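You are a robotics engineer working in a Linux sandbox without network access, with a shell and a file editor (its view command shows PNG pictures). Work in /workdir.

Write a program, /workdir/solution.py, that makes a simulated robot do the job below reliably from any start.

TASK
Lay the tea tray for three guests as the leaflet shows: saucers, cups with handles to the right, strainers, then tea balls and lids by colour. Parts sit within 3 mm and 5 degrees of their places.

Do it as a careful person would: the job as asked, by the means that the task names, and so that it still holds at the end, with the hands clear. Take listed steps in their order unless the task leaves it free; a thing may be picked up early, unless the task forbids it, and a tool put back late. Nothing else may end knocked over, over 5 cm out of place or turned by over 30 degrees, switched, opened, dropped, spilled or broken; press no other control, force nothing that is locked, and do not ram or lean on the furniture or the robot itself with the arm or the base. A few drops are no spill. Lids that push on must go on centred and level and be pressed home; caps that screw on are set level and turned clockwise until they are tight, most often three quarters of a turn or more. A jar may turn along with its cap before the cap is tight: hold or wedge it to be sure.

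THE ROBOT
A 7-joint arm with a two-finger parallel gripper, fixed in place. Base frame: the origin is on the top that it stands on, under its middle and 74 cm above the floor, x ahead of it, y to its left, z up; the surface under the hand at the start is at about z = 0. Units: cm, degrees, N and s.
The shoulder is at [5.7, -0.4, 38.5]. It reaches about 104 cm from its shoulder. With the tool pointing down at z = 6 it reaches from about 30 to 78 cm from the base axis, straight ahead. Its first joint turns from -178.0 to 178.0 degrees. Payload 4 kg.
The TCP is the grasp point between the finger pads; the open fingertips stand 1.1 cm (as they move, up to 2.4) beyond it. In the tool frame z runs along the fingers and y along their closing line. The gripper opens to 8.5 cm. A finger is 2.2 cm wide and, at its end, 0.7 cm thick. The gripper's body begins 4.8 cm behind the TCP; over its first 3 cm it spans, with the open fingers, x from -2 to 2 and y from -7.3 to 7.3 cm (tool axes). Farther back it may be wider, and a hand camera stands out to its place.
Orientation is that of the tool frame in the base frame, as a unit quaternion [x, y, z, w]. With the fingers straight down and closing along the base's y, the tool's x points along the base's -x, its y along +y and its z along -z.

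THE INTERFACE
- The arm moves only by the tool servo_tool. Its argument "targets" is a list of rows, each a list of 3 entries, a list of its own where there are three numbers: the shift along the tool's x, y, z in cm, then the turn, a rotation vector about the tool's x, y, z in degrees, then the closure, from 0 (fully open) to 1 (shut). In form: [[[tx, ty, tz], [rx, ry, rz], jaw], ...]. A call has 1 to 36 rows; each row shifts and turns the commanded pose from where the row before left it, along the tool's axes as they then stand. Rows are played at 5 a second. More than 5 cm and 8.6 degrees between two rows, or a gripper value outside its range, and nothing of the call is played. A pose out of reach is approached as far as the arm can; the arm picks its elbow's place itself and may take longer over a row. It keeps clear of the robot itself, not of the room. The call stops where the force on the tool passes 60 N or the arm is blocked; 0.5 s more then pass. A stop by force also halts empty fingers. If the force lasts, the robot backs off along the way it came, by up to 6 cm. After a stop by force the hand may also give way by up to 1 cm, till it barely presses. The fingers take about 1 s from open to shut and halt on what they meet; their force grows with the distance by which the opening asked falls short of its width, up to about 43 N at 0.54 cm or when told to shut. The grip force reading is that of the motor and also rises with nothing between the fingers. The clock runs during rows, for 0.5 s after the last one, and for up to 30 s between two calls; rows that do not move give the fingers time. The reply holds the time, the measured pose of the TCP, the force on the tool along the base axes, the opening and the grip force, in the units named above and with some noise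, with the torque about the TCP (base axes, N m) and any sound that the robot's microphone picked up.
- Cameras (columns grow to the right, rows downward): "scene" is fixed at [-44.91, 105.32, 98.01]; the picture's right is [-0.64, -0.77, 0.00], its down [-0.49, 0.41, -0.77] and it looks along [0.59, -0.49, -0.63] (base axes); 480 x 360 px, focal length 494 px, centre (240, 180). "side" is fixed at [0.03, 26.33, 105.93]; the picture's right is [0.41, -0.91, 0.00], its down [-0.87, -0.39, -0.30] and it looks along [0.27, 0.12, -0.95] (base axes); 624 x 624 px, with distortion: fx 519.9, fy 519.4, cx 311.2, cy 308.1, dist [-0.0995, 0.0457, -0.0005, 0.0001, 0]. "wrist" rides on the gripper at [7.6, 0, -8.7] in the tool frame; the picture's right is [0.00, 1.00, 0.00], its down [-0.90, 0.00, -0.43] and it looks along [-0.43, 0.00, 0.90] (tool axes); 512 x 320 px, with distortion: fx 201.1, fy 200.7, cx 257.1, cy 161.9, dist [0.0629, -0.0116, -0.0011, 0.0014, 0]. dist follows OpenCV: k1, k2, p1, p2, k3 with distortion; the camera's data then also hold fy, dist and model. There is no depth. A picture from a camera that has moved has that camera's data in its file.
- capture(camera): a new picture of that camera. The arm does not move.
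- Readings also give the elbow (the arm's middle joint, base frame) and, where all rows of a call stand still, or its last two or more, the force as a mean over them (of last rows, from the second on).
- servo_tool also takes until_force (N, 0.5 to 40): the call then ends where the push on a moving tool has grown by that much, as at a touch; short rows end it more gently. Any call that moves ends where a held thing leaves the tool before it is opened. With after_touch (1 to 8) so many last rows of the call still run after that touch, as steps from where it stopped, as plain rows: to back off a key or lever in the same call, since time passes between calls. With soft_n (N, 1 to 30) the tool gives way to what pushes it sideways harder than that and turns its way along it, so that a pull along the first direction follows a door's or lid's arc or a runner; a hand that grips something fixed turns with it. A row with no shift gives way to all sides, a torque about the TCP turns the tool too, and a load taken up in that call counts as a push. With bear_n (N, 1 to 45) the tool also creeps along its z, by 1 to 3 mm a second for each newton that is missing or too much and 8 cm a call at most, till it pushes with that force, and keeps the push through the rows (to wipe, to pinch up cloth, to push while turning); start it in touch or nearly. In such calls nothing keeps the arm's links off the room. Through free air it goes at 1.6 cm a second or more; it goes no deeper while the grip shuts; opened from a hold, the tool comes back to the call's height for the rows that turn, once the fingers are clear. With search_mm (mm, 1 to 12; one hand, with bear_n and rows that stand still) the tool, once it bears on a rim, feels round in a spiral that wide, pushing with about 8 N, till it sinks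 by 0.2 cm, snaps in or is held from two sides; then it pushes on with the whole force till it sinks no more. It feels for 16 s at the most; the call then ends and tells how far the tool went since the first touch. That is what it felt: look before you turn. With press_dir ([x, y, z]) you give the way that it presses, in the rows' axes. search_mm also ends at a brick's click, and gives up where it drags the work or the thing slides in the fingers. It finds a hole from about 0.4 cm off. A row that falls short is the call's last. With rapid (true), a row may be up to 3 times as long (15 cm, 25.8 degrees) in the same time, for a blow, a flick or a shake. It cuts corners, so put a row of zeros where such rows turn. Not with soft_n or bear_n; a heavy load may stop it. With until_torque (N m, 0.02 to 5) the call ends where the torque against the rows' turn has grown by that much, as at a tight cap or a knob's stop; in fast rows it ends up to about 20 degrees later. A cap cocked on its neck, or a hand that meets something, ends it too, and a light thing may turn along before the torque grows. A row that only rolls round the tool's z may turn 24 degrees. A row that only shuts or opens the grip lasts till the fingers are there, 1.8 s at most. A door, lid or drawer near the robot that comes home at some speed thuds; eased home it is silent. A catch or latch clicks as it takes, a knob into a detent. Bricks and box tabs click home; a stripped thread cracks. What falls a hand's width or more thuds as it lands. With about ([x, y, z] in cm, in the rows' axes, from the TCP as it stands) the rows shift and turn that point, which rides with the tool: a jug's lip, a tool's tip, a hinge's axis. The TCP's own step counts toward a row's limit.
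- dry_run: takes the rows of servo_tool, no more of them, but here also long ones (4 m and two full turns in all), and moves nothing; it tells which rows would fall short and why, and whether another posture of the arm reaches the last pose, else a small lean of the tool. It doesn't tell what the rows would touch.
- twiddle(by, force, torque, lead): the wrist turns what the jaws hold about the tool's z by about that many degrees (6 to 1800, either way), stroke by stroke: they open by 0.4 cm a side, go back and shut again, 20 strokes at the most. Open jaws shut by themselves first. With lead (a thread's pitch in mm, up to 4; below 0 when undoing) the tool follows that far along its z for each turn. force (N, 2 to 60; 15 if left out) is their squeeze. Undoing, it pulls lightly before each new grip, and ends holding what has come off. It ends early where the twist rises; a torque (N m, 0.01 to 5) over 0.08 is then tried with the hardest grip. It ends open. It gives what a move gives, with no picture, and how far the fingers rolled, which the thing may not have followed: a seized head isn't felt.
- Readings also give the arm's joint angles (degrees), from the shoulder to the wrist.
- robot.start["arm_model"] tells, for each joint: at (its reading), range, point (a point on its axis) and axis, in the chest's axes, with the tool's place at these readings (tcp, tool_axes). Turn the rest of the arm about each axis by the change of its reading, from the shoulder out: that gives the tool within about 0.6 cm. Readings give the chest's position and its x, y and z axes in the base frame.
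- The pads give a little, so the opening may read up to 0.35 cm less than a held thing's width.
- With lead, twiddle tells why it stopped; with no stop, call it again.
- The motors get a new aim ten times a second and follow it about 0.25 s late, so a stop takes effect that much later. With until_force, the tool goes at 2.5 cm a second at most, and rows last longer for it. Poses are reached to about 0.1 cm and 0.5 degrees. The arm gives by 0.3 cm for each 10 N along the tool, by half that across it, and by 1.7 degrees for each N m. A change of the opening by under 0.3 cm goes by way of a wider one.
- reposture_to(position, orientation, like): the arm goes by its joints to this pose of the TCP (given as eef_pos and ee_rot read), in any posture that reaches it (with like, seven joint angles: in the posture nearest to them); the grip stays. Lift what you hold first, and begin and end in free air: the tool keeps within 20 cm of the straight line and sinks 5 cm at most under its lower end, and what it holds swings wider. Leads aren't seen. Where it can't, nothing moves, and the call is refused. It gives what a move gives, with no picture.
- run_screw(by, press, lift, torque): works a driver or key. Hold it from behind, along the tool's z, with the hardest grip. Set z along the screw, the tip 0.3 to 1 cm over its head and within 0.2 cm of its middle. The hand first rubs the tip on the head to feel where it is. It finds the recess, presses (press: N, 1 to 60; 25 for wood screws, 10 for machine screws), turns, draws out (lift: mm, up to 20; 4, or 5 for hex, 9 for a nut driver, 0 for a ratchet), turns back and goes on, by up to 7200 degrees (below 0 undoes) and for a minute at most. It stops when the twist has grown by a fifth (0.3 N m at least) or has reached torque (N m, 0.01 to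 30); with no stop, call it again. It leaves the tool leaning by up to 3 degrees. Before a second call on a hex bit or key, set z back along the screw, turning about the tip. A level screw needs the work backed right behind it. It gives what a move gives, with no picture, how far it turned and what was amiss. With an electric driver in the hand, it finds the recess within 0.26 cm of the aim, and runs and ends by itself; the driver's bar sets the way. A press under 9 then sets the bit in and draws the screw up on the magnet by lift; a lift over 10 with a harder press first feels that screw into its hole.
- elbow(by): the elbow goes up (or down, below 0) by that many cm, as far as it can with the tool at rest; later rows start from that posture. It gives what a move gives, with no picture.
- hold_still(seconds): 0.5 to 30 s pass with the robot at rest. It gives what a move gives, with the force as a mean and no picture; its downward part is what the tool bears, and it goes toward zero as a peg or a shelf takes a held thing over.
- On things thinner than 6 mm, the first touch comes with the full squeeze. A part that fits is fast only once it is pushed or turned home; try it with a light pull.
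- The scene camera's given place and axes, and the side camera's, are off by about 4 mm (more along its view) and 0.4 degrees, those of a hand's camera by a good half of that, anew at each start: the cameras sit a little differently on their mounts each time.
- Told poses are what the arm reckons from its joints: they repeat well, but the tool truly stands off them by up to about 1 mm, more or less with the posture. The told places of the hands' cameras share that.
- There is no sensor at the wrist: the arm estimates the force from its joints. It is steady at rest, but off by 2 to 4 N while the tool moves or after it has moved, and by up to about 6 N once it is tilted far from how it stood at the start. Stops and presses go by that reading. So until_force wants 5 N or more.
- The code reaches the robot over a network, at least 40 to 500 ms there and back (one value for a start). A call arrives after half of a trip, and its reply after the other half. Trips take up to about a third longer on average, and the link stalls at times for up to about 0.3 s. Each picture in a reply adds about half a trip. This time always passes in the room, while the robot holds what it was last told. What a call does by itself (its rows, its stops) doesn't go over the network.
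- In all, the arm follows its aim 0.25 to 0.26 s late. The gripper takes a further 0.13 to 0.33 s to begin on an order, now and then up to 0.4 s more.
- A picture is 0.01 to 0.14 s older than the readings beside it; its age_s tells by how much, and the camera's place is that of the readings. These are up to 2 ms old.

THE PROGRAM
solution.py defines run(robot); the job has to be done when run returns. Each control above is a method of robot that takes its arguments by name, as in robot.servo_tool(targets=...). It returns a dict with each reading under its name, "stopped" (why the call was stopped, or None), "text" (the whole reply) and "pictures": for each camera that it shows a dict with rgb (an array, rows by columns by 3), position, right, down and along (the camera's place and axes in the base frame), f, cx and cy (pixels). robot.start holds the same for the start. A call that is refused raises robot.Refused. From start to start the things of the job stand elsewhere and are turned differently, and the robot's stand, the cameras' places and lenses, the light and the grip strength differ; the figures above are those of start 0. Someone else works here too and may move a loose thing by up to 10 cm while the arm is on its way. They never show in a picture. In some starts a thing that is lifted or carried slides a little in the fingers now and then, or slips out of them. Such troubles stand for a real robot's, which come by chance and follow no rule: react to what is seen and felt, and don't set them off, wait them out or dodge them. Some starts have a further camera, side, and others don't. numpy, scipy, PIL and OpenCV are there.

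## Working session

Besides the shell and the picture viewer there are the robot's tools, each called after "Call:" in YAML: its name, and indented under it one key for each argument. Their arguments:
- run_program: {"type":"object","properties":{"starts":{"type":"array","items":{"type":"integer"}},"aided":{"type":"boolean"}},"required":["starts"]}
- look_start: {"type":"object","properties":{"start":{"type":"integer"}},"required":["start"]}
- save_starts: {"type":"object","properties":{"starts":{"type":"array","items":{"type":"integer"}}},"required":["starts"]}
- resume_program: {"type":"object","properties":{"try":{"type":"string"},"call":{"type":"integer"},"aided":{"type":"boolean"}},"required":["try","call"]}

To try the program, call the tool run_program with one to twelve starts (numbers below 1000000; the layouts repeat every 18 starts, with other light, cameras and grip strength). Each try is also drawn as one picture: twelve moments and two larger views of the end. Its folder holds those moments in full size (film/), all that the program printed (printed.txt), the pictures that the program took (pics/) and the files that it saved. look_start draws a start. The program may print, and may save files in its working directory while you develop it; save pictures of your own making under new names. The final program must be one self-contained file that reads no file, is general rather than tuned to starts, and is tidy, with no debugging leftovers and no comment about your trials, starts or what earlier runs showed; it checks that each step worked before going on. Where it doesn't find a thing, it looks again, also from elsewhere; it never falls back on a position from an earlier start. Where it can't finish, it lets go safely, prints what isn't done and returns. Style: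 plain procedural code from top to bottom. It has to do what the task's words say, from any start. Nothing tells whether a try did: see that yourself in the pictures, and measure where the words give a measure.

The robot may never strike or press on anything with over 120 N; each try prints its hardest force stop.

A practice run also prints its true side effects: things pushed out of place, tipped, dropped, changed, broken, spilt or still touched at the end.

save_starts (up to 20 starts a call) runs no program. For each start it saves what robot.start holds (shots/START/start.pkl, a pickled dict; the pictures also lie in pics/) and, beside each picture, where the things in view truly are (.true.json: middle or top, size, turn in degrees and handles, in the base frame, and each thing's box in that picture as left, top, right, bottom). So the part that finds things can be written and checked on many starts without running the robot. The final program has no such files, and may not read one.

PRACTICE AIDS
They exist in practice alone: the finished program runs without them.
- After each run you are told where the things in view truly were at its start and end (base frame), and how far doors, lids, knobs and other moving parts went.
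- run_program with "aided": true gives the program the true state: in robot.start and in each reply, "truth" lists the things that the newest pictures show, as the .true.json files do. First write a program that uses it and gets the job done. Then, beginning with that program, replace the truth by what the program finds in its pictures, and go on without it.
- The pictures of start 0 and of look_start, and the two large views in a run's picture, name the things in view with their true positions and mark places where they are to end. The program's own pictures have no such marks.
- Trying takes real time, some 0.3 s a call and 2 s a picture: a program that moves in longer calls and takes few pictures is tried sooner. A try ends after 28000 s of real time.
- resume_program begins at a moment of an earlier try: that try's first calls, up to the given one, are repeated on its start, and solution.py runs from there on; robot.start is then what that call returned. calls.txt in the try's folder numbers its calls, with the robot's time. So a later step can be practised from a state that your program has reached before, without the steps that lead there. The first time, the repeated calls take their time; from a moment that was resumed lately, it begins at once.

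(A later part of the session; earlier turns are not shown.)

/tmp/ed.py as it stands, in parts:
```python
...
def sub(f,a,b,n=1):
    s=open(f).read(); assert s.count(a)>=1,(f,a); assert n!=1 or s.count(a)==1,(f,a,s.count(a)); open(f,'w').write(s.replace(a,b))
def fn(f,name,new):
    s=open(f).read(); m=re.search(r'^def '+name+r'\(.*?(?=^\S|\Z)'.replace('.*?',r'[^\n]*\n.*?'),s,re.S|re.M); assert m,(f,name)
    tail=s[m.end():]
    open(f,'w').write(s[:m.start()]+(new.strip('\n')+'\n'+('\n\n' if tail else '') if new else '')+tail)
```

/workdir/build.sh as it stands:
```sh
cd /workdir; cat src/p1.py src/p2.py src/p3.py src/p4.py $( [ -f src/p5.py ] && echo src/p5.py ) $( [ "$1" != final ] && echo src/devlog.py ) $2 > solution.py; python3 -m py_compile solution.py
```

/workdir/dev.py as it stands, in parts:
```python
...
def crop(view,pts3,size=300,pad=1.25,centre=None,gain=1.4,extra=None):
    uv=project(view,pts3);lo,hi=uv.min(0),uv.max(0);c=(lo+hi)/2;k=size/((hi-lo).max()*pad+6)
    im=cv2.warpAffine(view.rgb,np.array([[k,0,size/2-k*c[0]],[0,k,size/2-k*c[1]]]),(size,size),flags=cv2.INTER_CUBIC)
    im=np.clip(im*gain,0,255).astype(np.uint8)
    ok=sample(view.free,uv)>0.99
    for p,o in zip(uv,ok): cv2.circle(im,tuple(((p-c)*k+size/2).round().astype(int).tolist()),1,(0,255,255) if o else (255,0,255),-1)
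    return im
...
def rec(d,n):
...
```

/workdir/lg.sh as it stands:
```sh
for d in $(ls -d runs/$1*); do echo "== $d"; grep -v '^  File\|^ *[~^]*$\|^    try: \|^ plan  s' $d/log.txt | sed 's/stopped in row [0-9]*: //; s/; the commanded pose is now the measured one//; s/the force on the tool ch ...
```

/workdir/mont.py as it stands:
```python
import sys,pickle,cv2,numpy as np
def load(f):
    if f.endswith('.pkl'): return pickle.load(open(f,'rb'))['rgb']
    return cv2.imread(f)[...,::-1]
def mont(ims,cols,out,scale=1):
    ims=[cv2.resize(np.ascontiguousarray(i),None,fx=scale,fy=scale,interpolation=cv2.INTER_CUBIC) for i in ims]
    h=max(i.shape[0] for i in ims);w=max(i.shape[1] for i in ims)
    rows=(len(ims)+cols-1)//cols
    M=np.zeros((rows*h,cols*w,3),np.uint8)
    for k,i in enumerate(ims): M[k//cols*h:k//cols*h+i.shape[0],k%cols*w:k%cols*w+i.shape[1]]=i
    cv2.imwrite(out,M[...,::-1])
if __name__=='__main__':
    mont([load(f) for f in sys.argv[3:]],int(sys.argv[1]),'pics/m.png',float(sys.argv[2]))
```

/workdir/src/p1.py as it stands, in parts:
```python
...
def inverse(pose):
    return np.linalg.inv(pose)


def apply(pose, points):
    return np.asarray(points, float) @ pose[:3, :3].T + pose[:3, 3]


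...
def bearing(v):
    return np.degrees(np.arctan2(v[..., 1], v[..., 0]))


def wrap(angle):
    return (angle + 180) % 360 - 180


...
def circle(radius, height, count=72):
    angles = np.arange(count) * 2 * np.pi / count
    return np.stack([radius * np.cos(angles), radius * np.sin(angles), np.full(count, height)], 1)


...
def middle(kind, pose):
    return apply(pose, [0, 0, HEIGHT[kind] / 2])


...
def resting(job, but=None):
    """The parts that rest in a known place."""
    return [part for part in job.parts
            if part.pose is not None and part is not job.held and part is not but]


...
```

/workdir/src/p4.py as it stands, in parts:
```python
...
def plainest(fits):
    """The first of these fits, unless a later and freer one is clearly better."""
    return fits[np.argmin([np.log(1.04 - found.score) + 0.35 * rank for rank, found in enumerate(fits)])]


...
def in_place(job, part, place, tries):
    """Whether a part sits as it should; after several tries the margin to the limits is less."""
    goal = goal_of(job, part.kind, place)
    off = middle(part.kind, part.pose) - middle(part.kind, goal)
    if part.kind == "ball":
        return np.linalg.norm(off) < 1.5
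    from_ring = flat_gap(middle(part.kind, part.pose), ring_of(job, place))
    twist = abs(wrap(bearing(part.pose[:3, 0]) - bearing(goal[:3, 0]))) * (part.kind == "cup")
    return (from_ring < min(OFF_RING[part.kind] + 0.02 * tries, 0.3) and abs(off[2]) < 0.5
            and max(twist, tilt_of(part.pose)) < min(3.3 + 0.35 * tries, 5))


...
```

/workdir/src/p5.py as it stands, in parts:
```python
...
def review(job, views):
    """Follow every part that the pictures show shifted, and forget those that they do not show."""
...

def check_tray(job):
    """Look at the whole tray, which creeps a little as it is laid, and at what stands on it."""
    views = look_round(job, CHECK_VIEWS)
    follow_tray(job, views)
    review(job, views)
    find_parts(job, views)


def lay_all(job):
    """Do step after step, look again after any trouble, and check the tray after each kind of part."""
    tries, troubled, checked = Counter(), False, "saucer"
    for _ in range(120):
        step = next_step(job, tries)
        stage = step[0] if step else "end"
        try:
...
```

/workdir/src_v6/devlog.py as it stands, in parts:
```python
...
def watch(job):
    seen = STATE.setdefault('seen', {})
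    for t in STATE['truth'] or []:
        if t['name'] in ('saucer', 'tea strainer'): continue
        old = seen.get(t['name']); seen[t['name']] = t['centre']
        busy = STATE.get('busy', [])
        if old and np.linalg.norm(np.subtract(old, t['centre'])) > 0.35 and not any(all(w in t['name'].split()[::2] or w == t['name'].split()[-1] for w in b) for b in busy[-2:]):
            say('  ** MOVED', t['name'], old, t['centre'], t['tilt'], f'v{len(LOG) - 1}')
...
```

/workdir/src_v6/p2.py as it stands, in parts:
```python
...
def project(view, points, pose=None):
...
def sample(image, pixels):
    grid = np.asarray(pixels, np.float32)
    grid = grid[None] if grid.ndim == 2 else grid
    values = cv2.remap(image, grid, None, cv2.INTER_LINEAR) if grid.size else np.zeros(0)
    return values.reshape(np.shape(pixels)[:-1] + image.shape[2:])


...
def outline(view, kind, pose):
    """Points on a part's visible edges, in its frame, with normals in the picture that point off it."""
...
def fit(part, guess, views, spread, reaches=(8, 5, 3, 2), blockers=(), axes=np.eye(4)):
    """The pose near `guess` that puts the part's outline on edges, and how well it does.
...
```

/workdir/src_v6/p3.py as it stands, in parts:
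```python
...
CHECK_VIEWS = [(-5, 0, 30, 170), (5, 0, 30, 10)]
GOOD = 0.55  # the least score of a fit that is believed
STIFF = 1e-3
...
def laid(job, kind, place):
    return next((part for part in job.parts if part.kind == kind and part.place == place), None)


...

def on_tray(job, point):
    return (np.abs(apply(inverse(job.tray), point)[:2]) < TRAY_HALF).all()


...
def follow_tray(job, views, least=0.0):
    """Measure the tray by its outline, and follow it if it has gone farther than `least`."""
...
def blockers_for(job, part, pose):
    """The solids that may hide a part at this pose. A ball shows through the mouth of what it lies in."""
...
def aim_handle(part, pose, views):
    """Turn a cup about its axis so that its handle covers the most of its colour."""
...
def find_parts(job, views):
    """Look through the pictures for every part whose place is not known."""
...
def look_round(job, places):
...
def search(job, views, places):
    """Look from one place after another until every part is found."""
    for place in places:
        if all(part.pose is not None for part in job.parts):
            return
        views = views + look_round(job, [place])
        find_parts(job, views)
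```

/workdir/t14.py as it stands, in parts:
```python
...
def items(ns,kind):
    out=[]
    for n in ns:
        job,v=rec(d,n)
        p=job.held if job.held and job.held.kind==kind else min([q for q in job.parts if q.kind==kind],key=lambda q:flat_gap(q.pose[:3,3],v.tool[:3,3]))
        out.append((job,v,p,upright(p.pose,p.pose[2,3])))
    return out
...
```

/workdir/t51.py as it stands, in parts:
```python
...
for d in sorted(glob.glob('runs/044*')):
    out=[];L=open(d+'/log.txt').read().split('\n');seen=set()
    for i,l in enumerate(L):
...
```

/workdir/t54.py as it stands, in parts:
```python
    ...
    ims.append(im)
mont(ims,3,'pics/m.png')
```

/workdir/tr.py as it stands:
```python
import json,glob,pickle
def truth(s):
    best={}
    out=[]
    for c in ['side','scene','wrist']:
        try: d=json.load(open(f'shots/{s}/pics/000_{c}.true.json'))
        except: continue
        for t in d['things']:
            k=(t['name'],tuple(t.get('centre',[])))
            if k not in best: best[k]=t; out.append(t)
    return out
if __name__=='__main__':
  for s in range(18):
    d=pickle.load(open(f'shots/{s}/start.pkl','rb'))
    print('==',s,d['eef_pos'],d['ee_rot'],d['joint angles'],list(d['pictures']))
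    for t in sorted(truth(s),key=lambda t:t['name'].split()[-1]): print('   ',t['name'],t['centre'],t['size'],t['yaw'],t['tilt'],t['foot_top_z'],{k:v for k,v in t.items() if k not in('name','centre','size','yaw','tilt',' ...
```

```bash
cd /workdir && cat > /tmp/e2.py <<'EOF'
exec(open('/tmp/ed.py').read())
old=re.search(r'^def review\(.*?(?=^def )',open('src_v6/p5.py').read(),re.S|re.M).group(0)
fn('src/p5.py','review',old)
fn('src/p5.py','check_tray','''
def check_tray(job):
    """Look at the whole tray, which creeps a little as it is laid, and at what stands on it."""
    views = look_round(job, CHECK_VIEWS)
    follow_tray(job, views)
    review(job, views)
    find_parts(job, views)
    for cup in filter(None, (laid(job, "cup", place) for place in range(3))):
        found = plainest([fit(cup, guess, views, [0.1, 0.1, STIFF, STIFF, STIFF, 8], (6, 3, 2),
                              blockers_for(job, cup, guess))
                          for guess in (cup.pose, aim_handle(cup, cup.pose, views))])
        if found.score > GOOD and found.seen > 0.15 and twist_of(job, found.pose) > 4.5:
            cup.pose, cup.place = found.pose, None
''')
sub('src/p4.py','''    twist = abs(wrap(bearing(part.pose[:3, 0]) - bearing(goal[:3, 0]))) * (part.kind == "cup")
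''','''    twist = twist_of(job, part.pose) * (part.kind == "cup")
''')
sub('src/p3.py','''def on_tray(job, point):''','''def twist_of(job, pose):
    """How far a cup's handle is from pointing to the right."""
    return abs(bearing((inverse(job.tray) @ pose)[:3, 0]))


def on_tray(job, point):''')
EOF
python3 /tmp/e2.py && sh build.sh dev && cat > t55.py <<'EOF'
exec(open('dev.py').read())
for d in sorted(glob.glob('runs/045_start11[247]'))+sorted(glob.glob('runs/044*')):
    n=len(glob.glob(d+'/v*.pkl'))
    recs=[rec(d,k) for k in (n-2,n-1)];job=recs[1][0];vs=[v for _,v in recs];out=[]
    T=vs[1].picture['truth']
    for cup in resting(job):
        if cup.kind!='cup':continue
        fs=[fit(cup, guess, vs, [0.1, 0.1, STIFF, STIFF, STIFF, 8], (6, 3, 2),blockers_for(job, cup, guess)) for guess in (cup.pose, aim_handle(cup, cup.pose, vs))];f=plainest(fs)
        t=[t['yaw'] for t in T if t['name']==cup.colour+' tea cup']
        out.append(f"{cup.colour[0]} s{f.score:.2f}/{f.seen:.1f} {bearing(fs[0].pose[:3,0]):.1f},{bearing(fs[1].pose[:3,0]):.1f} tw {twist_of(job,f.pose):.1f} true {t}")
    print(d[-12:],' | '.join(out))
EOF
python3 t55.py
```

```text
045_start112 y s0.88/0.3 -88.7,-88.7 tw 0.1 true [-88.0] | r s0.66/0.3 -84.6,-84.6 tw 4.0 true [-85.0] | g s0.82/0.2 -88.9,-88.9 tw 0.3 true [-89.0]
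045_start114 y s0.85/0.2 -81.6,-77.8 tw 12.1 true [-79.0] | r s0.75/1.7 -48.4,-48.4 tw 41.6 true [-45.0] | g s0.84/0.2 -90.2,-90.4 tw 0.3 true [-90.0]
045_start117 y s0.90/0.2 -90.8,-90.8 tw 0.7 true [-90.0] | r s0.69/0.6 -88.2,-88.2 tw 1.9 true [-89.0] | g s0.80/2.0 -90.1,-90.1 tw 0.0 true [-90.0]
044_start100 y s0.93/0.2 -90.8,-90.8 tw 0.9 true [-90.0] | r s0.79/0.3 -88.1,-88.1 tw 1.8 true [-89.0] | g s0.89/0.3 -89.5,-89.5 tw 0.5 true [-89.0]
044_start101 y s0.91/0.2 -90.2,-90.2 tw 0.4 true [-90.0] | r s0.66/0.3 -88.6,-88.6 tw 1.2 true [-89.0] | g s0.92/0.2 -90.3,-90.3 tw 0.4 true [-90.0]
044_start102 y s0.92/0.2 -89.6,-89.6 tw 0.4 true [-90.0] | r s0.73/0.3 -87.8,-87.8 tw 2.1 true [-89.0] | g s0.81/0.3 -89.4,-89.5 tw 0.5 true [-90.0]
044_start103 y s0.91/0.3 -91.2,-91.2 tw 1.2 true [-91.0] | r s0.65/0.3 -89.6,-89.6 tw 0.3 true [-90.0] | g s0.93/0.3 -90.3,-90.4 tw 0.3 true [-90.0]
044_start104 y s0.93/0.3 -89.1,-89.1 tw 0.9 true [-89.0] | r s0.77/0.3 -88.7,-88.7 tw 1.3 true [-89.0] | g s0.90/0.3 -89.8,-89.8 tw 0.2 true [-90.0]
044_start105 y s0.89/0.2 -88.3,-88.3 tw 1.7 true [-89.0] | r s0.78/0.3 -88.8,-88.8 tw 1.2 true [-89.0] | g s0.88/0.3 -88.0,-88.0 tw 2.0 true [-89.0]
044_start106 y s0.90/0.2 -88.7,-88.7 tw 1.3 true [-88.0] | r s0.78/0.3 -89.3,-89.3 tw 0.7 true [-89.0] | g s0.90/0.3 -89.9,-89.9 tw 0.1 true [-91.0]
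044_start107 y s0.85/0.3 -89.3,-89.3 tw 0.6 true [-90.0] | r s0.64/0.3 -88.8,-88.8 tw 1.1 true [-89.0] | g s0.83/0.3 -88.7,-88.7 tw 1.2 true [-89.0]
044_start108 y s0.92/0.2 -89.3,-89.3 tw 0.6 true [-89.0] | r s0.79/0.3 -88.1,-88.1 tw 1.7 true [-89.0] | g s0.89/0.3 -90.9,-91.1 tw 1.0 true [-90.0]
044_start109 y s0.90/0.3 -90.2,-90.2 tw 0.4 true [-89.0] | r s0.67/0.3 -88.4,-88.4 tw 1.5 true [-90.0] | g s0.82/0.3 -89.1,-89.1 tw 0.8 true [-90.0]
044_start110 y s0.90/0.2 -134.3,-134.3 tw 0.6 true [-134.0] | r s0.69/0.3 -133.1,-133.1 tw 1.8 true [-134.0] | g s0.83/0.2 -134.9,-135.3 tw 0.0 true [-135.0]
044_start111 y s0.93/0.2 -89.2,-89.2 tw 0.8 true [-89.0] | r s0.70/0.3 -88.7,-88.7 tw 1.3 true [-89.0] | g s0.88/0.3 -90.4,-91.1 tw 0.5 true [-90.0]
```

```bash
cd /workdir && cat /tmp/x_stress.py; for s in 113 116 117; do sh lg.sh 045_start$s | grep "!!\|==\|\*\*\|ASIDE\|PUTAWAY\|found \[(\|DROP" | cut -c1-190 | head -34; done
```

```text
# ---- stress test: let parts fall on the way
DROPS = {'saucer': 0, 'cup': .25, 'strainer': .3, 'ball': .35, 'lid': .35}
_follow, _lay = follow, lay
def lay(job, place, side):
    rng = STATE.setdefault('rng', np.random.default_rng(int(abs(job.tray[0, 3]) * 1e5) % 99991))
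    key = job.held.kind, place
    if key not in STATE.setdefault('dropped', set()) and rng.random() < DROPS[job.held.kind]:
        STATE['drop'] = (0, rng.random()) if rng.random() < .75 else (1, rng.random())
    STATE['dropped'].add(key)
    try: _lay(job, place, side)
    finally: STATE['drop'] = None
def follow(job, legs, step=4.0):
    if STATE.get('drop') and job.held:
        skip, share = STATE['drop']; STATE['drop'] = (skip - 1, share)
        if skip == 0:
            STATE['drop'] = None
            poses = [pose for leg in legs for pose in paced(leg, step)]; poses += poses[-1:] * 4
            k = int(share * (len(poses) - 4)); poses = np.array([tool_pose(job)] + poses[:k + 4])
            steps = inverse(poses[:-1]) @ poses[1:]; wide = closure(min(job.now['finger_gap'] + 1.0, 8.5))
            rows = [[s[:3, 3].tolist(), a.tolist(), job.jaw if i < k else wide] for i, (s, a) in enumerate(zip(steps, turn_of(steps)))]
            if job.held.kind == 'saucer': say('   (saucer may stay)')
            for first in range(0, len(rows), 36): job.now = job.robot.servo_tool(targets=rows[first:first + 36])
            say('!! DROP', name(job.held), tool_pose(job)[:3, 3].round(1), 'room', apply(inverse(job.room), tool_pose(job)[:3, 3]).round(1))
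            job.jaw = wide
            if job.held.kind != 'saucer': job.held.pose = job.held = None
            e = Trouble('dropped'); e.said = 1; raise e
    return _follow(job, legs, step)
_la = look_again
def look_again(job):
    _la(job)
    for p in job.parts:
        if p.pose is None: say('  !! MISSING', name(p), [(t['centre'], t['tilt']) for t in STATE.get('all', {}).values() if t['name'].split()[-1] == p.kind and (not p.colour or t['name'].startswith(p.colour))][-3:])
_lk = look
def look(job):
    v = _lk(job)
    for t in STATE['truth'] or []:
        k = (t['name'], *np.round(t['centre'])); a = STATE.setdefault('all', {}); a.pop(k, None); a[k] = t
    return v
MOST_TRIES = 5
== runs/045_start113
!! DROP strainer [28.1 32.2 13. ] room [ 7.6 -9.7 13. ]
 found [(' strainer', [23.8, 29.1, 0.9], 'err [-0.07 0.01 -0.05] tilt 0.0/0')] v50
!! DROP strainer [35.7 25.8 18.2] room [14.1 -2.1 18.2]
 found [(' strainer', [22.2, -2.0, 3.3], 'err [-24.7 2.96 0.95] tilt 81.9/84')] v61
ASIDE strainer
!! set_aside: the hand cannot get at the strainer [ 72 36 35 97 -25 54 -87]
 found [(' strainer', [18.3, 36.7, -0.0], 'err [-19.95 -3.28 -5.93] tilt 13.6/0')] v65
!! hover: the strainer is not where it was [104 41 24 121 -6 20 -75]
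 found [(' strainer', [45.3, 37.5, 3.4], 'err [ 9.82 -2.78 -4.37] tilt 81.8/0')] v72
 found [(' strainer', [52.4, 47.3, 2.6], 'err [12.37 -2.97 -5.56] tilt 91.5/0')] v74
ASIDE strainer
!! see_held: the strainer is not in the fingers [ 37 70 -32 62 41 57 109]
!! take: the grip on the strainer has not held [ 37 70 -32 62 41 57 109]
 found [(' strainer', [-6.7, 46.4, 2.6], 'err [-44.46 -1.68 -5.33] tilt 84.7/0')] v78
ASIDE strainer
!! hover: the strainer is not where it was [ 92 64 -20 65 15 69 -23]
 found [(' strainer', [43.9, 34.9, 3.7], 'err [ 8.45 -4.92 -4.26] tilt 85.5/0')] v85
!! DROP yellow ball [35.2 46.6 16.2] room [-6.7 -2.5 16.3]
 found [('yellow ball', [33.9, 44.3, 1.5], 'err [-0.07 -0.07 0. ] tilt 0.0/60')] v91
ASIDE yellow ball
!! set_aside: the hand cannot get at the yellow ball [ 59 34 14 96 -10 51 -101]
 found [('yellow ball', [33.9, 44.4, 1.5], 'err [-0.08 0.03 0. ] tilt 0.0/60')] v95
ASIDE yellow ball
!! set_aside: the hand cannot get at the yellow ball [ 58 34 13 96 -10 52 -101]
 found [('yellow ball', [33.9, 44.4, 1.5], 'err [-0.07 0.02 0. ] tilt 0.0/60')] v99
 found [(' strainer', [37.8, -2.9, 2.4], 'err [-9.18 1.75 -0.11] tilt 85.4/84')] v101
ASIDE yellow ball
!! set_aside: the hand cannot get at the yellow ball [ 58 34 14 96 -10 52 -100]
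 found [('yellow ball', [33.6, 44.5, 1.5], 'err [-0.42 0.12 -0. ] tilt 0.0/60')] v105
ASIDE yellow ball
!! set_aside: the hand cannot get at the yellow ball [ 59 34 15 96 -10 51 -100]
 found [('yellow ball', [33.9, 44.4, 1.5], 'err [-0.07 0. 0. ] tilt 0.0/60')] v109
== runs/045_start116
!! DROP strainer [47.8 1.6 17.2] room [ 5.1 -4.8 17.2]
 found [(' strainer', [24.7, -28.9, 2.8], 'err [ -2.66 -17.64 -0.29] tilt 86.4/0')] v54
ASIDE strainer
!! set_aside: the hand cannot get at the strainer [ 7 44 -4 86 14 57 45]
 found [(' strainer', [35.4, 11.5, 0.5], 'err [-12. 9.57 -2. ] tilt 8.1/0')] v63
 found [(' strainer', [58.5, 8.2, 4.0], 'err [ 1.97 4.95 -3.86] tilt 85.0/0')] v65
ASIDE strainer
 PUTAWAY strainer
ASIDE strainer
!! hover: the strainer is not where it was [ 37 56 44 92 -39 50 -116]
 found [(' strainer', [55.1, 18.2, -0.2], 'err [ 0.03 16.88 -6.13] tilt 11.2/0')] v74
ASIDE green lid
 PUTAWAY green lid
!! hover: the strainer is not where it was [38 49 14 92 0 40 -5]
 found [(' strainer', [70.7, -0.1, 2.5], 'err [ 6.41 -9.95 -5.25] tilt 81.0/0')] v89
 found [(' strainer', [58.6, 8.2, 4.1], 'err [ 2.05 4.95 -3.79] tilt 85.5/0')] v91
ASIDE strainer
 PUTAWAY strainer
ASIDE strainer
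!! hover: the strainer is not where it was [ 17 47 26 108 -63 34 -80]
 found [(' strainer', [47.7, -0.1, 1.5], 'err [-0.13 -0.77 -0.76] tilt 12.6/25')] v99
== runs/045_start117
 PUTAWAY saucer
!! see_held: the strainer is not in the fingers [ 54 40 -1 137 11 3 -10]
!! take: the grip on the strainer has not held [ 54 40 -1 137 11 3 -10]
 found [(' strainer', [21.3, 18.6, 0.9], 'err [ 0.03 -0.04 -0.05] tilt 0.0/0')] v48
!! DROP strainer [34.2 31.1 18.4] room [ 8.9 -3.7 18.4]
 !! MISSING strainer [([37.6, 50.4, 8.1], 0), ([37.7, 40.1, 8.1], 0), ([23.8, 29.3, 3.9], 161)]
 found [(' strainer', [25.1, 31.3, 3.6], 'err [-0.02 0.18 -0.29] tilt 90.2/161')] v79
ASIDE strainer
!! set_aside: the hand cannot get at the strainer [ 68 36 30 96 -22 54 -90]
 !! MISSING strainer [([37.6, 50.4, 8.1], 0), ([37.7, 40.1, 8.1], 0), ([23.8, 29.3, 3.9], 161)]
 found [(' strainer', [25.2, 31.2, 3.5], 'err [-0.05 0.18 -0.35] tilt 89.9/161')] v96
ASIDE strainer
!! set_aside: the hand cannot get at the strainer [ 70 36 31 96 -22 54 -90]
 !! MISSING strainer [([37.6, 50.4, 8.1], 0), ([37.7, 40.1, 8.1], 0), ([23.8, 29.3, 3.9], 161)]
 found [(' strainer', [25.1, 31.2, 3.5], 'err [-0.05 0.13 -0.38] tilt 89.8/161')] v113
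ASIDE strainer
!! set_aside: the hand cannot get at the strainer [ 68 36 28 96 -20 53 -92]
 !! MISSING strainer [([37.6, 50.4, 8.1], 0), ([37.7, 40.1, 8.1], 0), ([23.8, 29.3, 3.9], 161)]
 found [(' strainer', [25.1, 31.3, 3.6], 'err [-0.01 0.18 -0.31] tilt 90.4/161')] v130
ASIDE strainer
!! set_aside: the hand cannot get at the strainer [ 69 36 30 96 -21 54 -90]
 found [(' strainer', [15.1, 50.2, -0.6], 'err [-8.94 21.07 -2.23] tilt 7.6/161')] v132
!! DROP yellow ball [37.7 50.4 15.1] room [-10.4 -0.1 15.1]
 found [('yellow ball', [37.8, 50.7, 6.3], 'err [ 0.07 0.03 -0.02] tilt 0.0/8')] v139
 found [(' strainer', [24.0, 31.9, 3.6], 'err [ 0.01 0.36 -0.25] tilt 89.3/161')] v139
!! take: the fingers met something on the way to the red lid touch; the commanded pose now lies on the row's line, as far along as the tool got [ 62 41 -4 124 10 15 -11]
 found [(' strainer', [43.8, 34.8, 3.6], 'err [ 8.38 -5.1 -4.39] tilt 87.5/0')] v159
!! take: the fingers met something on the way to the red lid touch; the commanded pose now lies on the row's line, as far along as the tool got [ 61 41 -6 124 15 16 -16]
!! take: the fingers met something on the way to the red lid touch; the commanded pose now lies on the row's line, as far along as the tool got [ 59 42 -8 124 19 16 -19]
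!! take: the fingers met something on the way to the red lid touch; the commanded pose now lies on the row's line, as far along as the tool got [ 59 42 -9 124 22 16 -23]
!! take: the fingers met something on the way to the red lid touch; the commanded pose now lies on the row's line, as far along as the tool got [ 57 42 -10 124 24 16 -24]
```

```bash
cd /workdir && cat > t56.py <<'EOF'
exec(open('dev.py').read())
import re
cases=[]
for d in sorted(glob.glob('runs/03[3-9]*')+glob.glob('runs/04[0-5]*')):
    try: L=open(d+'/log.txt').read().split('\n')
    except Exception: continue
    for l in L:
        m=re.match(r"  found \[.*\(' strainer', \[([^\]]*)\], 'err \[([^\]]*)\] tilt ([\d.]+)/(\d+).*v(\d+)$",l)
        if not m: continue
        pos=np.array(eval(m[1]));e=np.array(m[2].split(),float);n=int(m[5])
        try: job,_=rec(d,n+1)
        except Exception: continue
        ps=[p for p in resting(job) if p.kind=='strainer' and np.linalg.norm(p.pose[:3,3]-pos)<.2]
        if not ps: continue
        cases.append((d,n,job.parts.index(ps[0]) if False else [k for k,q in enumerate(job.parts) if q is ps[0]][0],np.linalg.norm(e)<1.5,float(m[3]),int(m[4])))
pickle.dump(cases,open('/tmp/cases.pkl','wb'))
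ims=[]
for d,n,k,ok,t,tt in cases:
    job,_=rec(d,n+1);p=job.parts[k];vs=[rec(d,j)[1] for j in (n-1,n)]
    f=fit(p,p.pose,vs,[STIFF]*6,(2,),blockers_for(job,p,p.pose))
    fs=[fit(p,p.pose,[v],[STIFF]*6,(2,),blockers_for(job,p,p.pose)) for v in vs]
    old=[rec(d,j)[1] for j in range(8)] if 'survey [' in open(d+'/log.txt').read() and n>8 else []
    fo=fit(p,p.pose,old,[STIFF]*6,(2,),()) if old else f
    print(len(ims),d[5:],n,'TRUE ' if ok else 'false',round(t),tt,'s%.2f/%.1f'%(f.score,f.seen),'old %.2f/%.1f'%(fo.score,fo.seen),apply(inverse(job.room),middle('strainer',p.pose)).round(1))
    v=vs[np.argmax([g.seen*g.score for g in fs])]
    im=crop(v,apply(p.pose,outline(v,'strainer',p.pose)[0]),170,1.7);cv2.putText(im,str(len(ims)),(2,14),0,.5,(255,255,0) if ok else (255,0,0),2);ims.append(im)
mont(ims,10,'pics/m.png')
EOF
python3 t56.py; sed -n 200,341p src/p2.py
```

```text
0 039_start1 2 TRUE  180 180 s0.74/2.0 old 0.74/2.0 [ 12.5 -11.9   3.2]
1 040_start1 2 TRUE  180 180 s0.62/2.0 old 0.62/2.0 [ 12.7 -12.3   2.3]
2 041_start1 2 TRUE  180 180 s0.75/2.0 old 0.75/2.0 [ 12.5 -11.9   3.2]
3 045_start112 58 TRUE  0 0 s0.91/2.0 old 0.28/4.1 [21.3 -7.1  3.2]
4 045_start113 50 TRUE  0 0 s0.94/2.0 old 0.33/5.3 [ 10.7 -13.9   3.2]
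5 045_start113 61 false 82 84 s0.58/1.4 old 0.40/2.5 [ 41.7 -17.9   3.7]
6 045_start113 65 false 14 0 s0.54/1.3 old 0.43/5.9 [  3.1 -20.    2.2]
7 045_start113 72 false 82 0 s0.60/0.9 old 0.39/3.6 [2.7 9.8 3.7]
8 045_start113 74 false 92 0 s0.59/2.0 old 0.43/4.3 [-7.4 12.5  2.5]
9 045_start113 78 false 85 0 s0.58/0.8 old 0.40/2.4 [ -8.9 -44.4   2.8]
10 045_start113 85 false 86 0 s0.62/1.0 old 0.41/3.2 [4.8 8.4 3.8]
11 045_start113 101 false 85 84 s0.62/1.0 old 0.50/2.0 [42.9 -2.3  2.6]
12 045_start115 63 TRUE  0 6 s0.81/2.0 old 0.39/3.9 [20.3 -9.6  3.2]
13 045_start116 54 false 86 0 s0.56/1.0 old 0.37/2.0 [43.1 -2.   2.9]
14 045_start116 63 false 8 0 s0.56/1.3 old 0.36/6.0 [  7.  -20.3   2.7]
15 045_start116 65 false 85 0 s0.69/0.6 old 0.39/4.7 [-4.9 -1.9  4.2]
16 045_start116 74 false 11 0 s0.60/1.8 old 0.42/4.7 [-12.  -11.7   2. ]
17 045_start116 89 false 81 0 s0.57/1.5 old 0.34/4.6 [-7.7 11.7  2.9]
18 045_start116 91 false 86 0 s0.56/0.6 old 0.40/4.7 [-4.9 -1.9  4.3]
19 045_start116 99 TRUE  13 25 s0.71/1.7 old 0.34/6.7 [ 5.9 -3.5  3.7]
20 045_start117 48 TRUE  0 0 s0.90/2.0 old 0.23/2.9 [ 21.4 -16.5   3.2]
21 045_start117 132 false 8 161 s0.58/1.6 old 0.37/3.1 [-10.4 -23.    1.7]
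22 045_start117 139 TRUE  89 161 s0.57/1.8 old 0.29/5.1 [ 10.3 -14.    3.6]
23 045_start117 159 false 88 0 s0.56/1.0 old 0.34/3.8 [5.  8.2 3.7]
        rays = points + steps * unit(view.pose[:3, 3] - points)
        seen &= (distance(blockers, rays) > np.minimum(0.08 * steps[..., 0] - 0.05, 0.25)).all(0)
    return seen


def strongest(scores, offsets, reach):
    """Offset and height of the best peak in each row, nearer ones preferred."""
    inner = scores[:, 1:-1]
    peaks = (inner >= scores[:, :-2]) & (inner >= scores[:, 2:])
    best = (inner * peaks * np.exp(-0.7 * (offsets[1:-1] / reach) ** 2)).argmax(1) + 1
    left, top, right = (scores[np.arange(len(best)), best + k] for k in (-1, 0, 1))
    part = np.clip((left - right) / np.minimum(2 * (left - 2 * top + right), -1e-6), -0.5, 0.5)
    return offsets[best] + part * (offsets[1] - offsets[0]), top * peaks.any(1)


def find_edges(view, part, pixels, normals, reach):
    """How far along each normal the part's edge is, and how clear it is, from 0 to 1."""
    offsets = np.arange(-reach - 0.5, reach + 0.6, 0.5)

    def along(image, extra):
        return sample(image, pixels[:, None] + (offsets + extra)[:, None] * normals[:, None])

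    change = along(view.rgb, -0.75) - along(view.rgb, 0.75)
    scores = np.linalg.norm(change, axis=-1)
    if part.colour:
        tone = view.tones[part.colour]
        drop = np.maximum(along(tone, -0.8), along(tone, -2.0)) - 0.8 * along(tone, 3.0)
        paint = np.maximum((change * view.balance) @ PAINT[part.colour], 0)
        scores = scores ** 0.6 * (3 * paint) ** 0.4 * np.clip(7 * drop - 0.3, 0, 1)
    elif part.kind == "saucer":
        scores = np.maximum(change.min(-1), 0) * 1.7
    offset, top = strongest(scores, offsets, reach)
    return offset, np.clip(top / 12, 0, 1)


def leeway(view, pose):
    """The pixels that count as one unit of misfit: more than one where a thing is near."""
    return max(1, view.focal[0] / np.linalg.norm(view.pose[:3, 3] - pose[:3, 3]) / 10)


def solve(residuals, weights, values, spread, scale):
    """Two robust Gauss-Newton steps; `spread` says how far each value may be from zero."""
    for _ in range(2):
        now = residuals(values)
        slopes = np.stack([(residuals(values + 0.01 * e) - now) / 0.01 for e in np.eye(len(values))], 1)
        weight = weights / (1 + (now / scale) ** 2) / (2 * scale) ** 2
        matrix = slopes.T @ (slopes * weight[:, None]) + np.diag(1 / spread ** 2)
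        values = values - np.linalg.solve(matrix, slopes.T @ (weight * now) + values / spread ** 2)
    return values


def fit(part, guess, views, spread, reaches=(8, 5, 3, 2), blockers=(), axes=np.eye(4)):
    """The pose near `guess` that puts the part's outline on edges, and how well it does.

    `spread` is how far the pose may shift (cm) and turn (degrees) along `axes`. The score is
    the share of the visible outline that lies on edges; `seen` counts whole outlines in sight.
    """
    frame = axes.copy()
    frame[:3, 3] = middle(part.kind, guess)
    within = inverse(frame) @ guess

    def posed(values):
        return frame @ shift(*values[:3]) @ turn(*values[3:]) @ within

    def matches(reach):
        pose, found, seen = posed(values), [], 0
        for view in views:
            if sample(view.free, project(view, apply(pose, PIECES[part.kind][0][::9]))).max() > 0:
                points, normals = outline(view, part.kind, pose)
                keep = in_sight(view, apply(pose, points), blockers)
                if keep.mean() > 0.2:
                    points, normals, seen = points[keep], normals[keep], seen + keep.mean()
                    pixels = project(view, apply(pose, points))
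                    offset, weight = find_edges(view, part, pixels, normals, reach)
                    found.append((view, points, normals / leeway(view, frame),
                                  pixels + offset[:, None] * normals, weight))
        return found, seen

    def residuals(trial):
        pose = posed(trial)
        return np.concatenate([((project(view, apply(pose, points)) - edges) * normals).sum(1)
                               for view, points, normals, edges, _ in pairs])

    values, spread = np.zeros(6), np.array(spread, float)
    for reach in reaches:
        pairs, seen = matches(reach)
        if not pairs:
            return SimpleNamespace(pose=guess, score=0.0, seen=0.0)
        weights = np.concatenate([pair[4] for pair in pairs])
        values = solve(residuals, weights, values, spread, max(0.5, reach / 4))
    score = np.mean(np.minimum(1.5 * weights, 1) * np.exp(-(residuals(values) / 1.3) ** 2))
    return SimpleNamespace(pose=posed(values), score=score, seen=seen)


def ring_matches(view, tray, reach, blockers=()):
    """Points on the tray's three dark rings, their normals, where they show, and how clearly."""
    rims = [rim_points(view, tray @ shift(x), RING_RADIUS, RING_HEIGHT, 1) for x in RING_X]
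    points = np.vstack([rim[0] + [x, 0, 0] for rim, x in zip(rims, RING_X)])
    normals = np.vstack([rim[1] for rim in rims])
    world = apply(tray, points)
    pixels = project(view, world)
    outward = unit(points - np.repeat(RING_X, 60)[:, None] * [1, 0, 0] - RING_HEIGHT * UP)
    half = sum(np.abs(((project(view, apply(tray, points + step)) - pixels) * normals).sum(1))
               for step in (outward * RING_WIDTH / 2, UP * RING_RISE / 2))[:, None]
    offsets = np.arange(-reach - 0.5, reach + 0.6, 0.5)
    red = np.ascontiguousarray(view.rgb[..., 0])

    def along(extra):
        return sample(red, pixels[:, None] + (offsets + extra)[..., None] * normals[:, None])

    blur = 1 + half / 4
    inner, outer = along(-half - blur) - along(-half + blur), along(half + blur) - along(half - blur)
    scores = np.sqrt(np.maximum(inner, 0) * np.maximum(outer, 0))
    offset, top = strongest(scores, offsets, reach)
    keep = in_sight(view, world, blockers)
    return (points, normals / leeway(view, tray), pixels + offset[:, None] * normals,
            np.clip(top / 12, 0, 1) * keep, keep)


def fit_tray(job, guess, views, spread, reaches, blockers=()):
    """Fit the tray's pose (x, y, z, turn) and, with six more spreads, the camera's seat."""
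    def poses(values):
        seat = shift(*values[4:7]) @ turn(*values[7:]) if len(values) > 4 else np.eye(4)
        return guess @ shift(*values[:3]) @ turn(z=values[3]), job.mount @ seat

    def residuals(trial):
        tray, mount = poses(trial)
        return np.concatenate([((project(view, apply(tray, points), view.tool @ mount) - edges)
                                * normals).sum(1) for view, (points, normals, edges, *_) in zip(views, pairs)])

    values, spread = np.zeros(len(spread)), np.array(spread, float)
    for reach in reaches:
        tray, mount = poses(values)
        for view in views:
            view.pose = view.tool @ mount
        pairs = [ring_matches(view, tray, reach, blockers) for view in views]
        weights = np.concatenate([pair[3] for pair in pairs])
        values = solve(residuals, weights, values, spread, max(0.5, reach / 4))
    count = sum(pair[4].sum() for pair in pairs)
    score = np.sum(np.minimum(1.5 * weights, 1) * np.exp(-(residuals(values) / 1.3) ** 2)) / max(count, 1)
    tray, mount = poses(values)
    return SimpleNamespace(pose=tray, mount=mount, score=score, seen=count / 60)
```

View /workdir/pics/m.png

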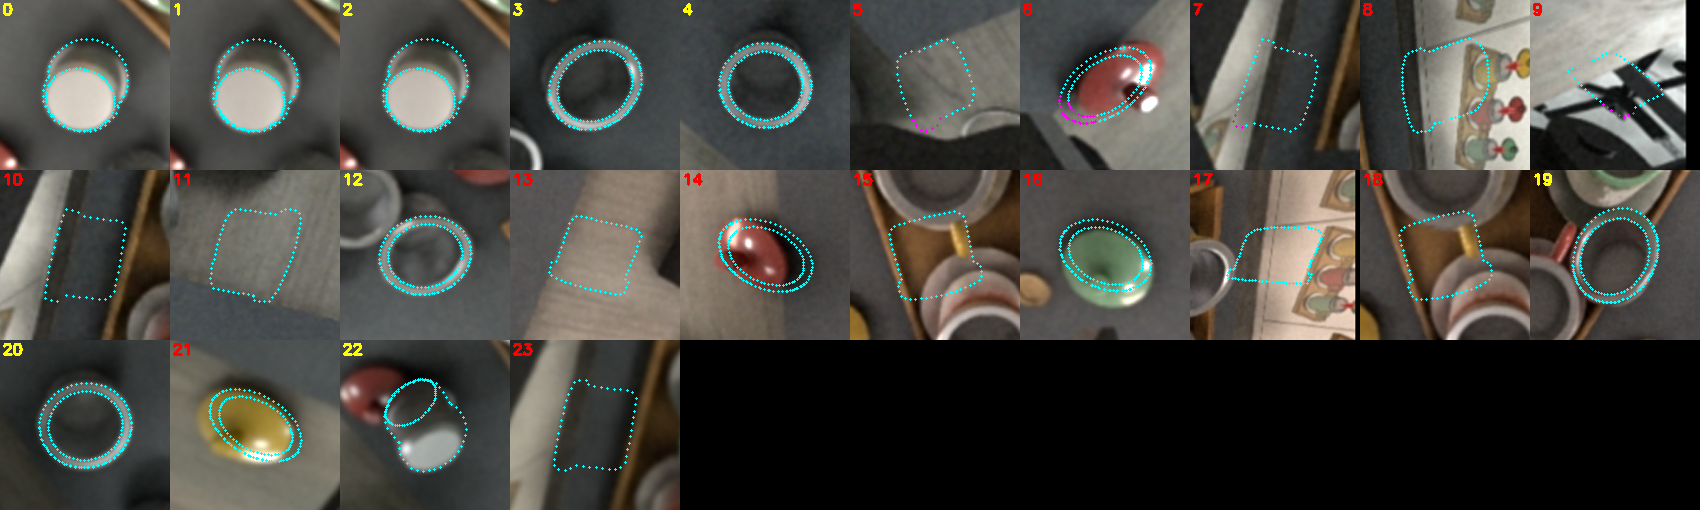

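```bash
cd /workdir && cat > t57.py <<'EOF'
exec(open('dev.py').read())
ims=[]
seen={}
for d in sorted(glob.glob('runs/03[3-9]*')+glob.glob('runs/04[0-5]*')):
    for f in sorted(glob.glob(d+'/v*.pkl')):
        p=pickle.load(open(f,'rb'))
        for t in p.get('truth') or []:
            if t['name']=='tea strainer' and 20<t['tilt']<175 and t['centre'][2]<5 and not any(h for *_,h in p['parts']):
                seen.setdefault((d,tuple(np.round(np.array(t['centre'])/2))),[]).append((int(f[-7:-4]),t))
pickle.dump(seen,open('/tmp/lying.pkl','wb'))
for (d,_),L in seen.items():
    out=[]
    for n,t in L:
        job,v=rec(d,n);c=np.array(t['centre']);pts=c+circle(3.2,0,12)
        if sample(v.free,project(v,pts)).mean()>.9: out.append((n,v,c))
    print(d,L[0][1]['centre'],L[0][1]['tilt'],'room',apply(inverse(job.room),c).round(1),[n for n,*_ in out][:14])
    for n,v,c in out[:5]:
        uv=project(v,c+circle(3.2,0,12));lo,hi=uv.min(0),uv.max(0);m=(lo+hi)/2;k=170/((hi-lo).max()*1.8)
        im=np.clip(1.4*cv2.warpAffine(v.rgb,np.array([[k,0,85-k*m[0]],[0,k,85-k*m[1]]]),(170,170),flags=cv2.INTER_CUBIC),0,255).astype(np.uint8)
        cv2.putText(im,f'{d[5:8]}_{d[-3:]} v{n}',(2,14),0,.45,(255,255,0),1);ims.append(im)
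mont(ims,10,'pics/m.png')
EOF
python3 t57.py
```

```text
runs/039_start1 [34.0, 9.0, 3.6] 84 room [31.3 -3.8  3.6] [6, 7, 8]
runs/041_start1 [39.8, 12.3, 3.6] 84 room [28.   2.1  3.6] [6, 7, 8]
runs/045_start113 [44.7, -4.8, 2.7] 84 room [44.7  6.8  2.7] [77, 116]
runs/045_start116 [48.3, 0.9, 4.5] 25 room [ 5.2 -4.   4.5] [98, 99, 100, 101, 107, 108, 118, 119, 120, 121, 132]
runs/045_start117 [23.8, 29.3, 3.9] 161 room [ 10.4 -14.1   4. ] [63, 64, 65, 67, 68, 73, 74, 75, 79, 80, 81, 82, 84, 85]
```

View /workdir/pics/m.png

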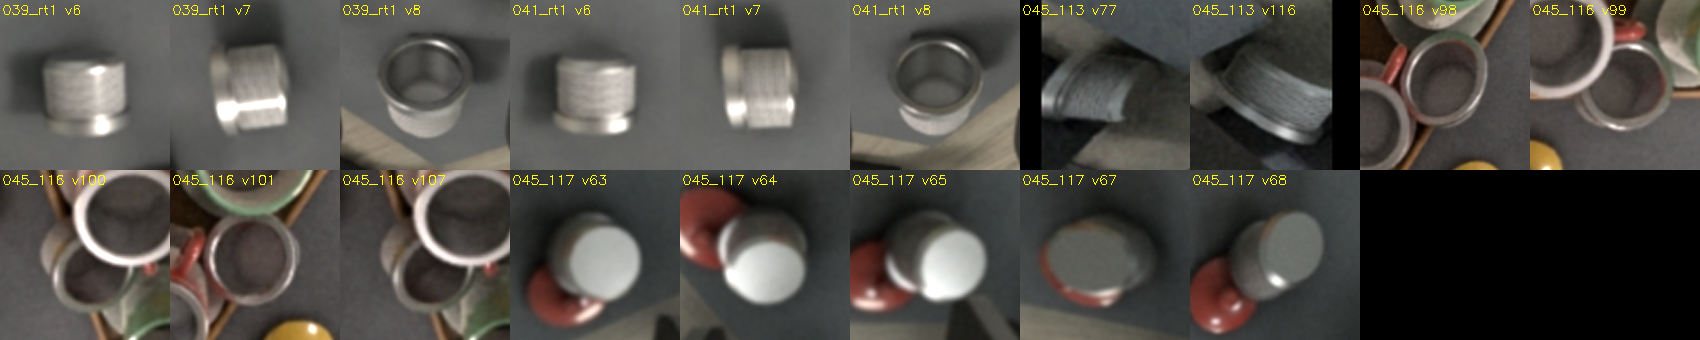

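```bash
cd /workdir && for s in 112 114; do sh lg.sh 045_start$s | grep "!!\|==\|\*\*\|ASIDE\|PUTAWAY\|found \[(\|DROP\|spare\|HOVER.*cup" | cut -c1-230 | head -42; cat runs/045_start$s/printed.txt | head -8 | cut -c1-250; done
```

```text
== runs/045_start112
HOVER yellow cup [29.1 3.6 0.9] polar [ 9. 23. 7. -52. 9. 7.] t 167.4 [ 79 38 40 96 -29 57 -88]
HOVER red cup [40.6 20. 0.9] polar [ 30. 40. 7. -79. 0. 0.] t 204.0 [ 68 54 27 77 -41 57 -80]
HOVER green cup [45.2 5.8 0.9] polar [ 8. 40. 7. 46. 0. 0.] t 243.7 [ 75 48 34 92 -32 50 -77]
!! DROP green cup [31.5 37.7 18.4] room [ 4.5 -3.7 18.4]
 found [('green cup', [29.0, 37.1, 3.7], 'err [-0.2 -0.08 -0.05] tilt 89.0/90 yaw 0.4')] v38
ASIDE green cup
HOVER green cup [29. 37.1 3.7] polar [ 63. 37. 5. 156. -22. -11.] t 285.6 [ 82 40 45 96 -32 58 -85]
 PUTAWAY green cup
 spare [35.01 11.38 0.9 ] tilt 0 cost [1.01] [ 20. 31. 9. 56. 58. -39.]
!! travel: the arm was blocked (forearm on something outside) stopped in row 14: the arm was blocked (forearm on something outside); the commanded pose is now the measured one [-49 29 -80 106 28 68 37]
HOVER green cup [34.8 11. 0.8] polar [ 21. 31. 7. -62. 0. -0.] t 352.8 [ 42 36 -19 94 14 52 -126]
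!! DROP strainer [22.9 28.1 13.3] room [ 13.9 -12.6 13.3]
 found [(' strainer', [28.6, 20.9, 0.9], 'err [-0.1 -0.02 -0.05] tilt 0.0/0')] v58
Looking again: dropped.
Looking again: it found no way there; nothing moved.
Looking again: dropped.
The tray is laid.
== runs/045_start114
HOVER yellow cup [34.2 -4.7 0.9] polar [-10. 29. 7. -57. 0. -0.] t 173.6 [-94 -59 -91 108 -61 81 -40]
 !! OFF yellow cup [ 0.02 -0.13] tilt 0.0 yaw 0.5
HOVER red cup [42.2 7.5 0.9] polar [ 12. 37. 7. -66. 0. 0.] t 213.9 [ -90 -67 -103 89 -66 79 -52]
!! DROP red cup [33.4 35.6 18.7] room [-5.2 -4.3 18.7]
 found [('red cup', [31.5, 33.9, 4.4], 'err [-0.21 -0.06 -0.1 ] tilt 91.3/91 yaw -0.2')] v34
 !! OFF saucer [-0.72 0.3 ] tilt 3.7 
ASIDE red cup
!! set_aside: the hand cannot get at the red cup [ -98 -47 -107 107 -50 66 -50]
 found [('red cup', [31.5, 33.9, 4.5], 'err [-0.2 -0.01 0.04] tilt 90.7/91 yaw -0.6')] v46
ASIDE red cup
!! set_aside: the hand cannot get at the red cup [ -97 -46 -106 108 -50 66 -50]
 found [('red cup', [31.5, 33.9, 4.4], 'err [-0.2 -0.03 0.02] tilt 90.4/91 yaw -0.4')] v50
ASIDE red cup
!! set_aside: the hand cannot get at the red cup [ -98 -46 -107 108 -50 65 -51]
 found [('red cup', [31.5, 33.9, 4.4], 'err [-0.2 -0.02 -0. ] tilt 90.3/91 yaw -0.3')] v54
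ASIDE red cup
!! set_aside: the hand cannot get at the red cup [ -98 -47 -107 107 -50 66 -50]
 found [('red cup', [31.5, 33.9, 4.5], 'err [-0.2 -0.01 0.04] tilt 90.9/91 yaw -0.4')] v58
HOVER green cup [54.2 0.1 0. ] polar [ 0. 48. 6. -92. 0. -0.] t 409.1 [ -97 -46 -107 108 -50 65 -50]
!! DROP green cup [36.9 20.9 12.7] room [ 9.4 -0.8 12.7]
 found [('green cup', [44.8, 12.1, 3.8], 'err [ 0.01 -0.11 0.02] tilt 89.8/90 yaw 0.4')] v64
ASIDE green cup
HOVER green cup [44.8 12.1 3.8] polar [ 7. 42. 5. -77. 30. 15.] t 455.7 [ -99 -43 -112 108 -46 61 -54]
 PUTAWAY green cup
 spare [39.61 -0.68 0.9 ] tilt 0 cost [0.32] [ -2. 33. 9. 56. 47. -32.]
!! travel: the arm fell 2.8 cm short [-175 -81 -107 128 -88 118 144]
!! travel: the arm was blocked (hand on something outside) stopped in row 11: the arm was blocked (hand on something outside); the commanded pose is now the measured one [-132 -56 -69 105 -54 101 87]
!! DROP green ball [17.6 41.9 7.1] room [-11.5 -20.1 7.1]
 found [('green ball', [7.5, 37.8, -0.0], 'err [-0.11 -0.05 -0. ] tilt 0.0/38')] v99
 ** MOVED red tea cup [29.6, 30.9, 3.6] [30.2, 30.5, 4.1] 83 v115
 ** MOVED red tea cup [30.2, 30.5, 4.1] [29.2, 30.9, 3.2] 90 v116
 !! OFF green lid [ 0.06 -0.17] tilt 0.0 
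 !! OFF green lid [ 0.07 -0.21] tilt 0.0 
Looking again: dropped.
Looking again: the hand cannot get at the red cup.
Looking again: the hand cannot get at the red cup.
Looking again: the hand cannot get at the red cup.
Looking again: the hand cannot get at the red cup.
Looking again: dropped.
Looking again: the arm fell 2.8 cm short.
Looking again: dropped.
```

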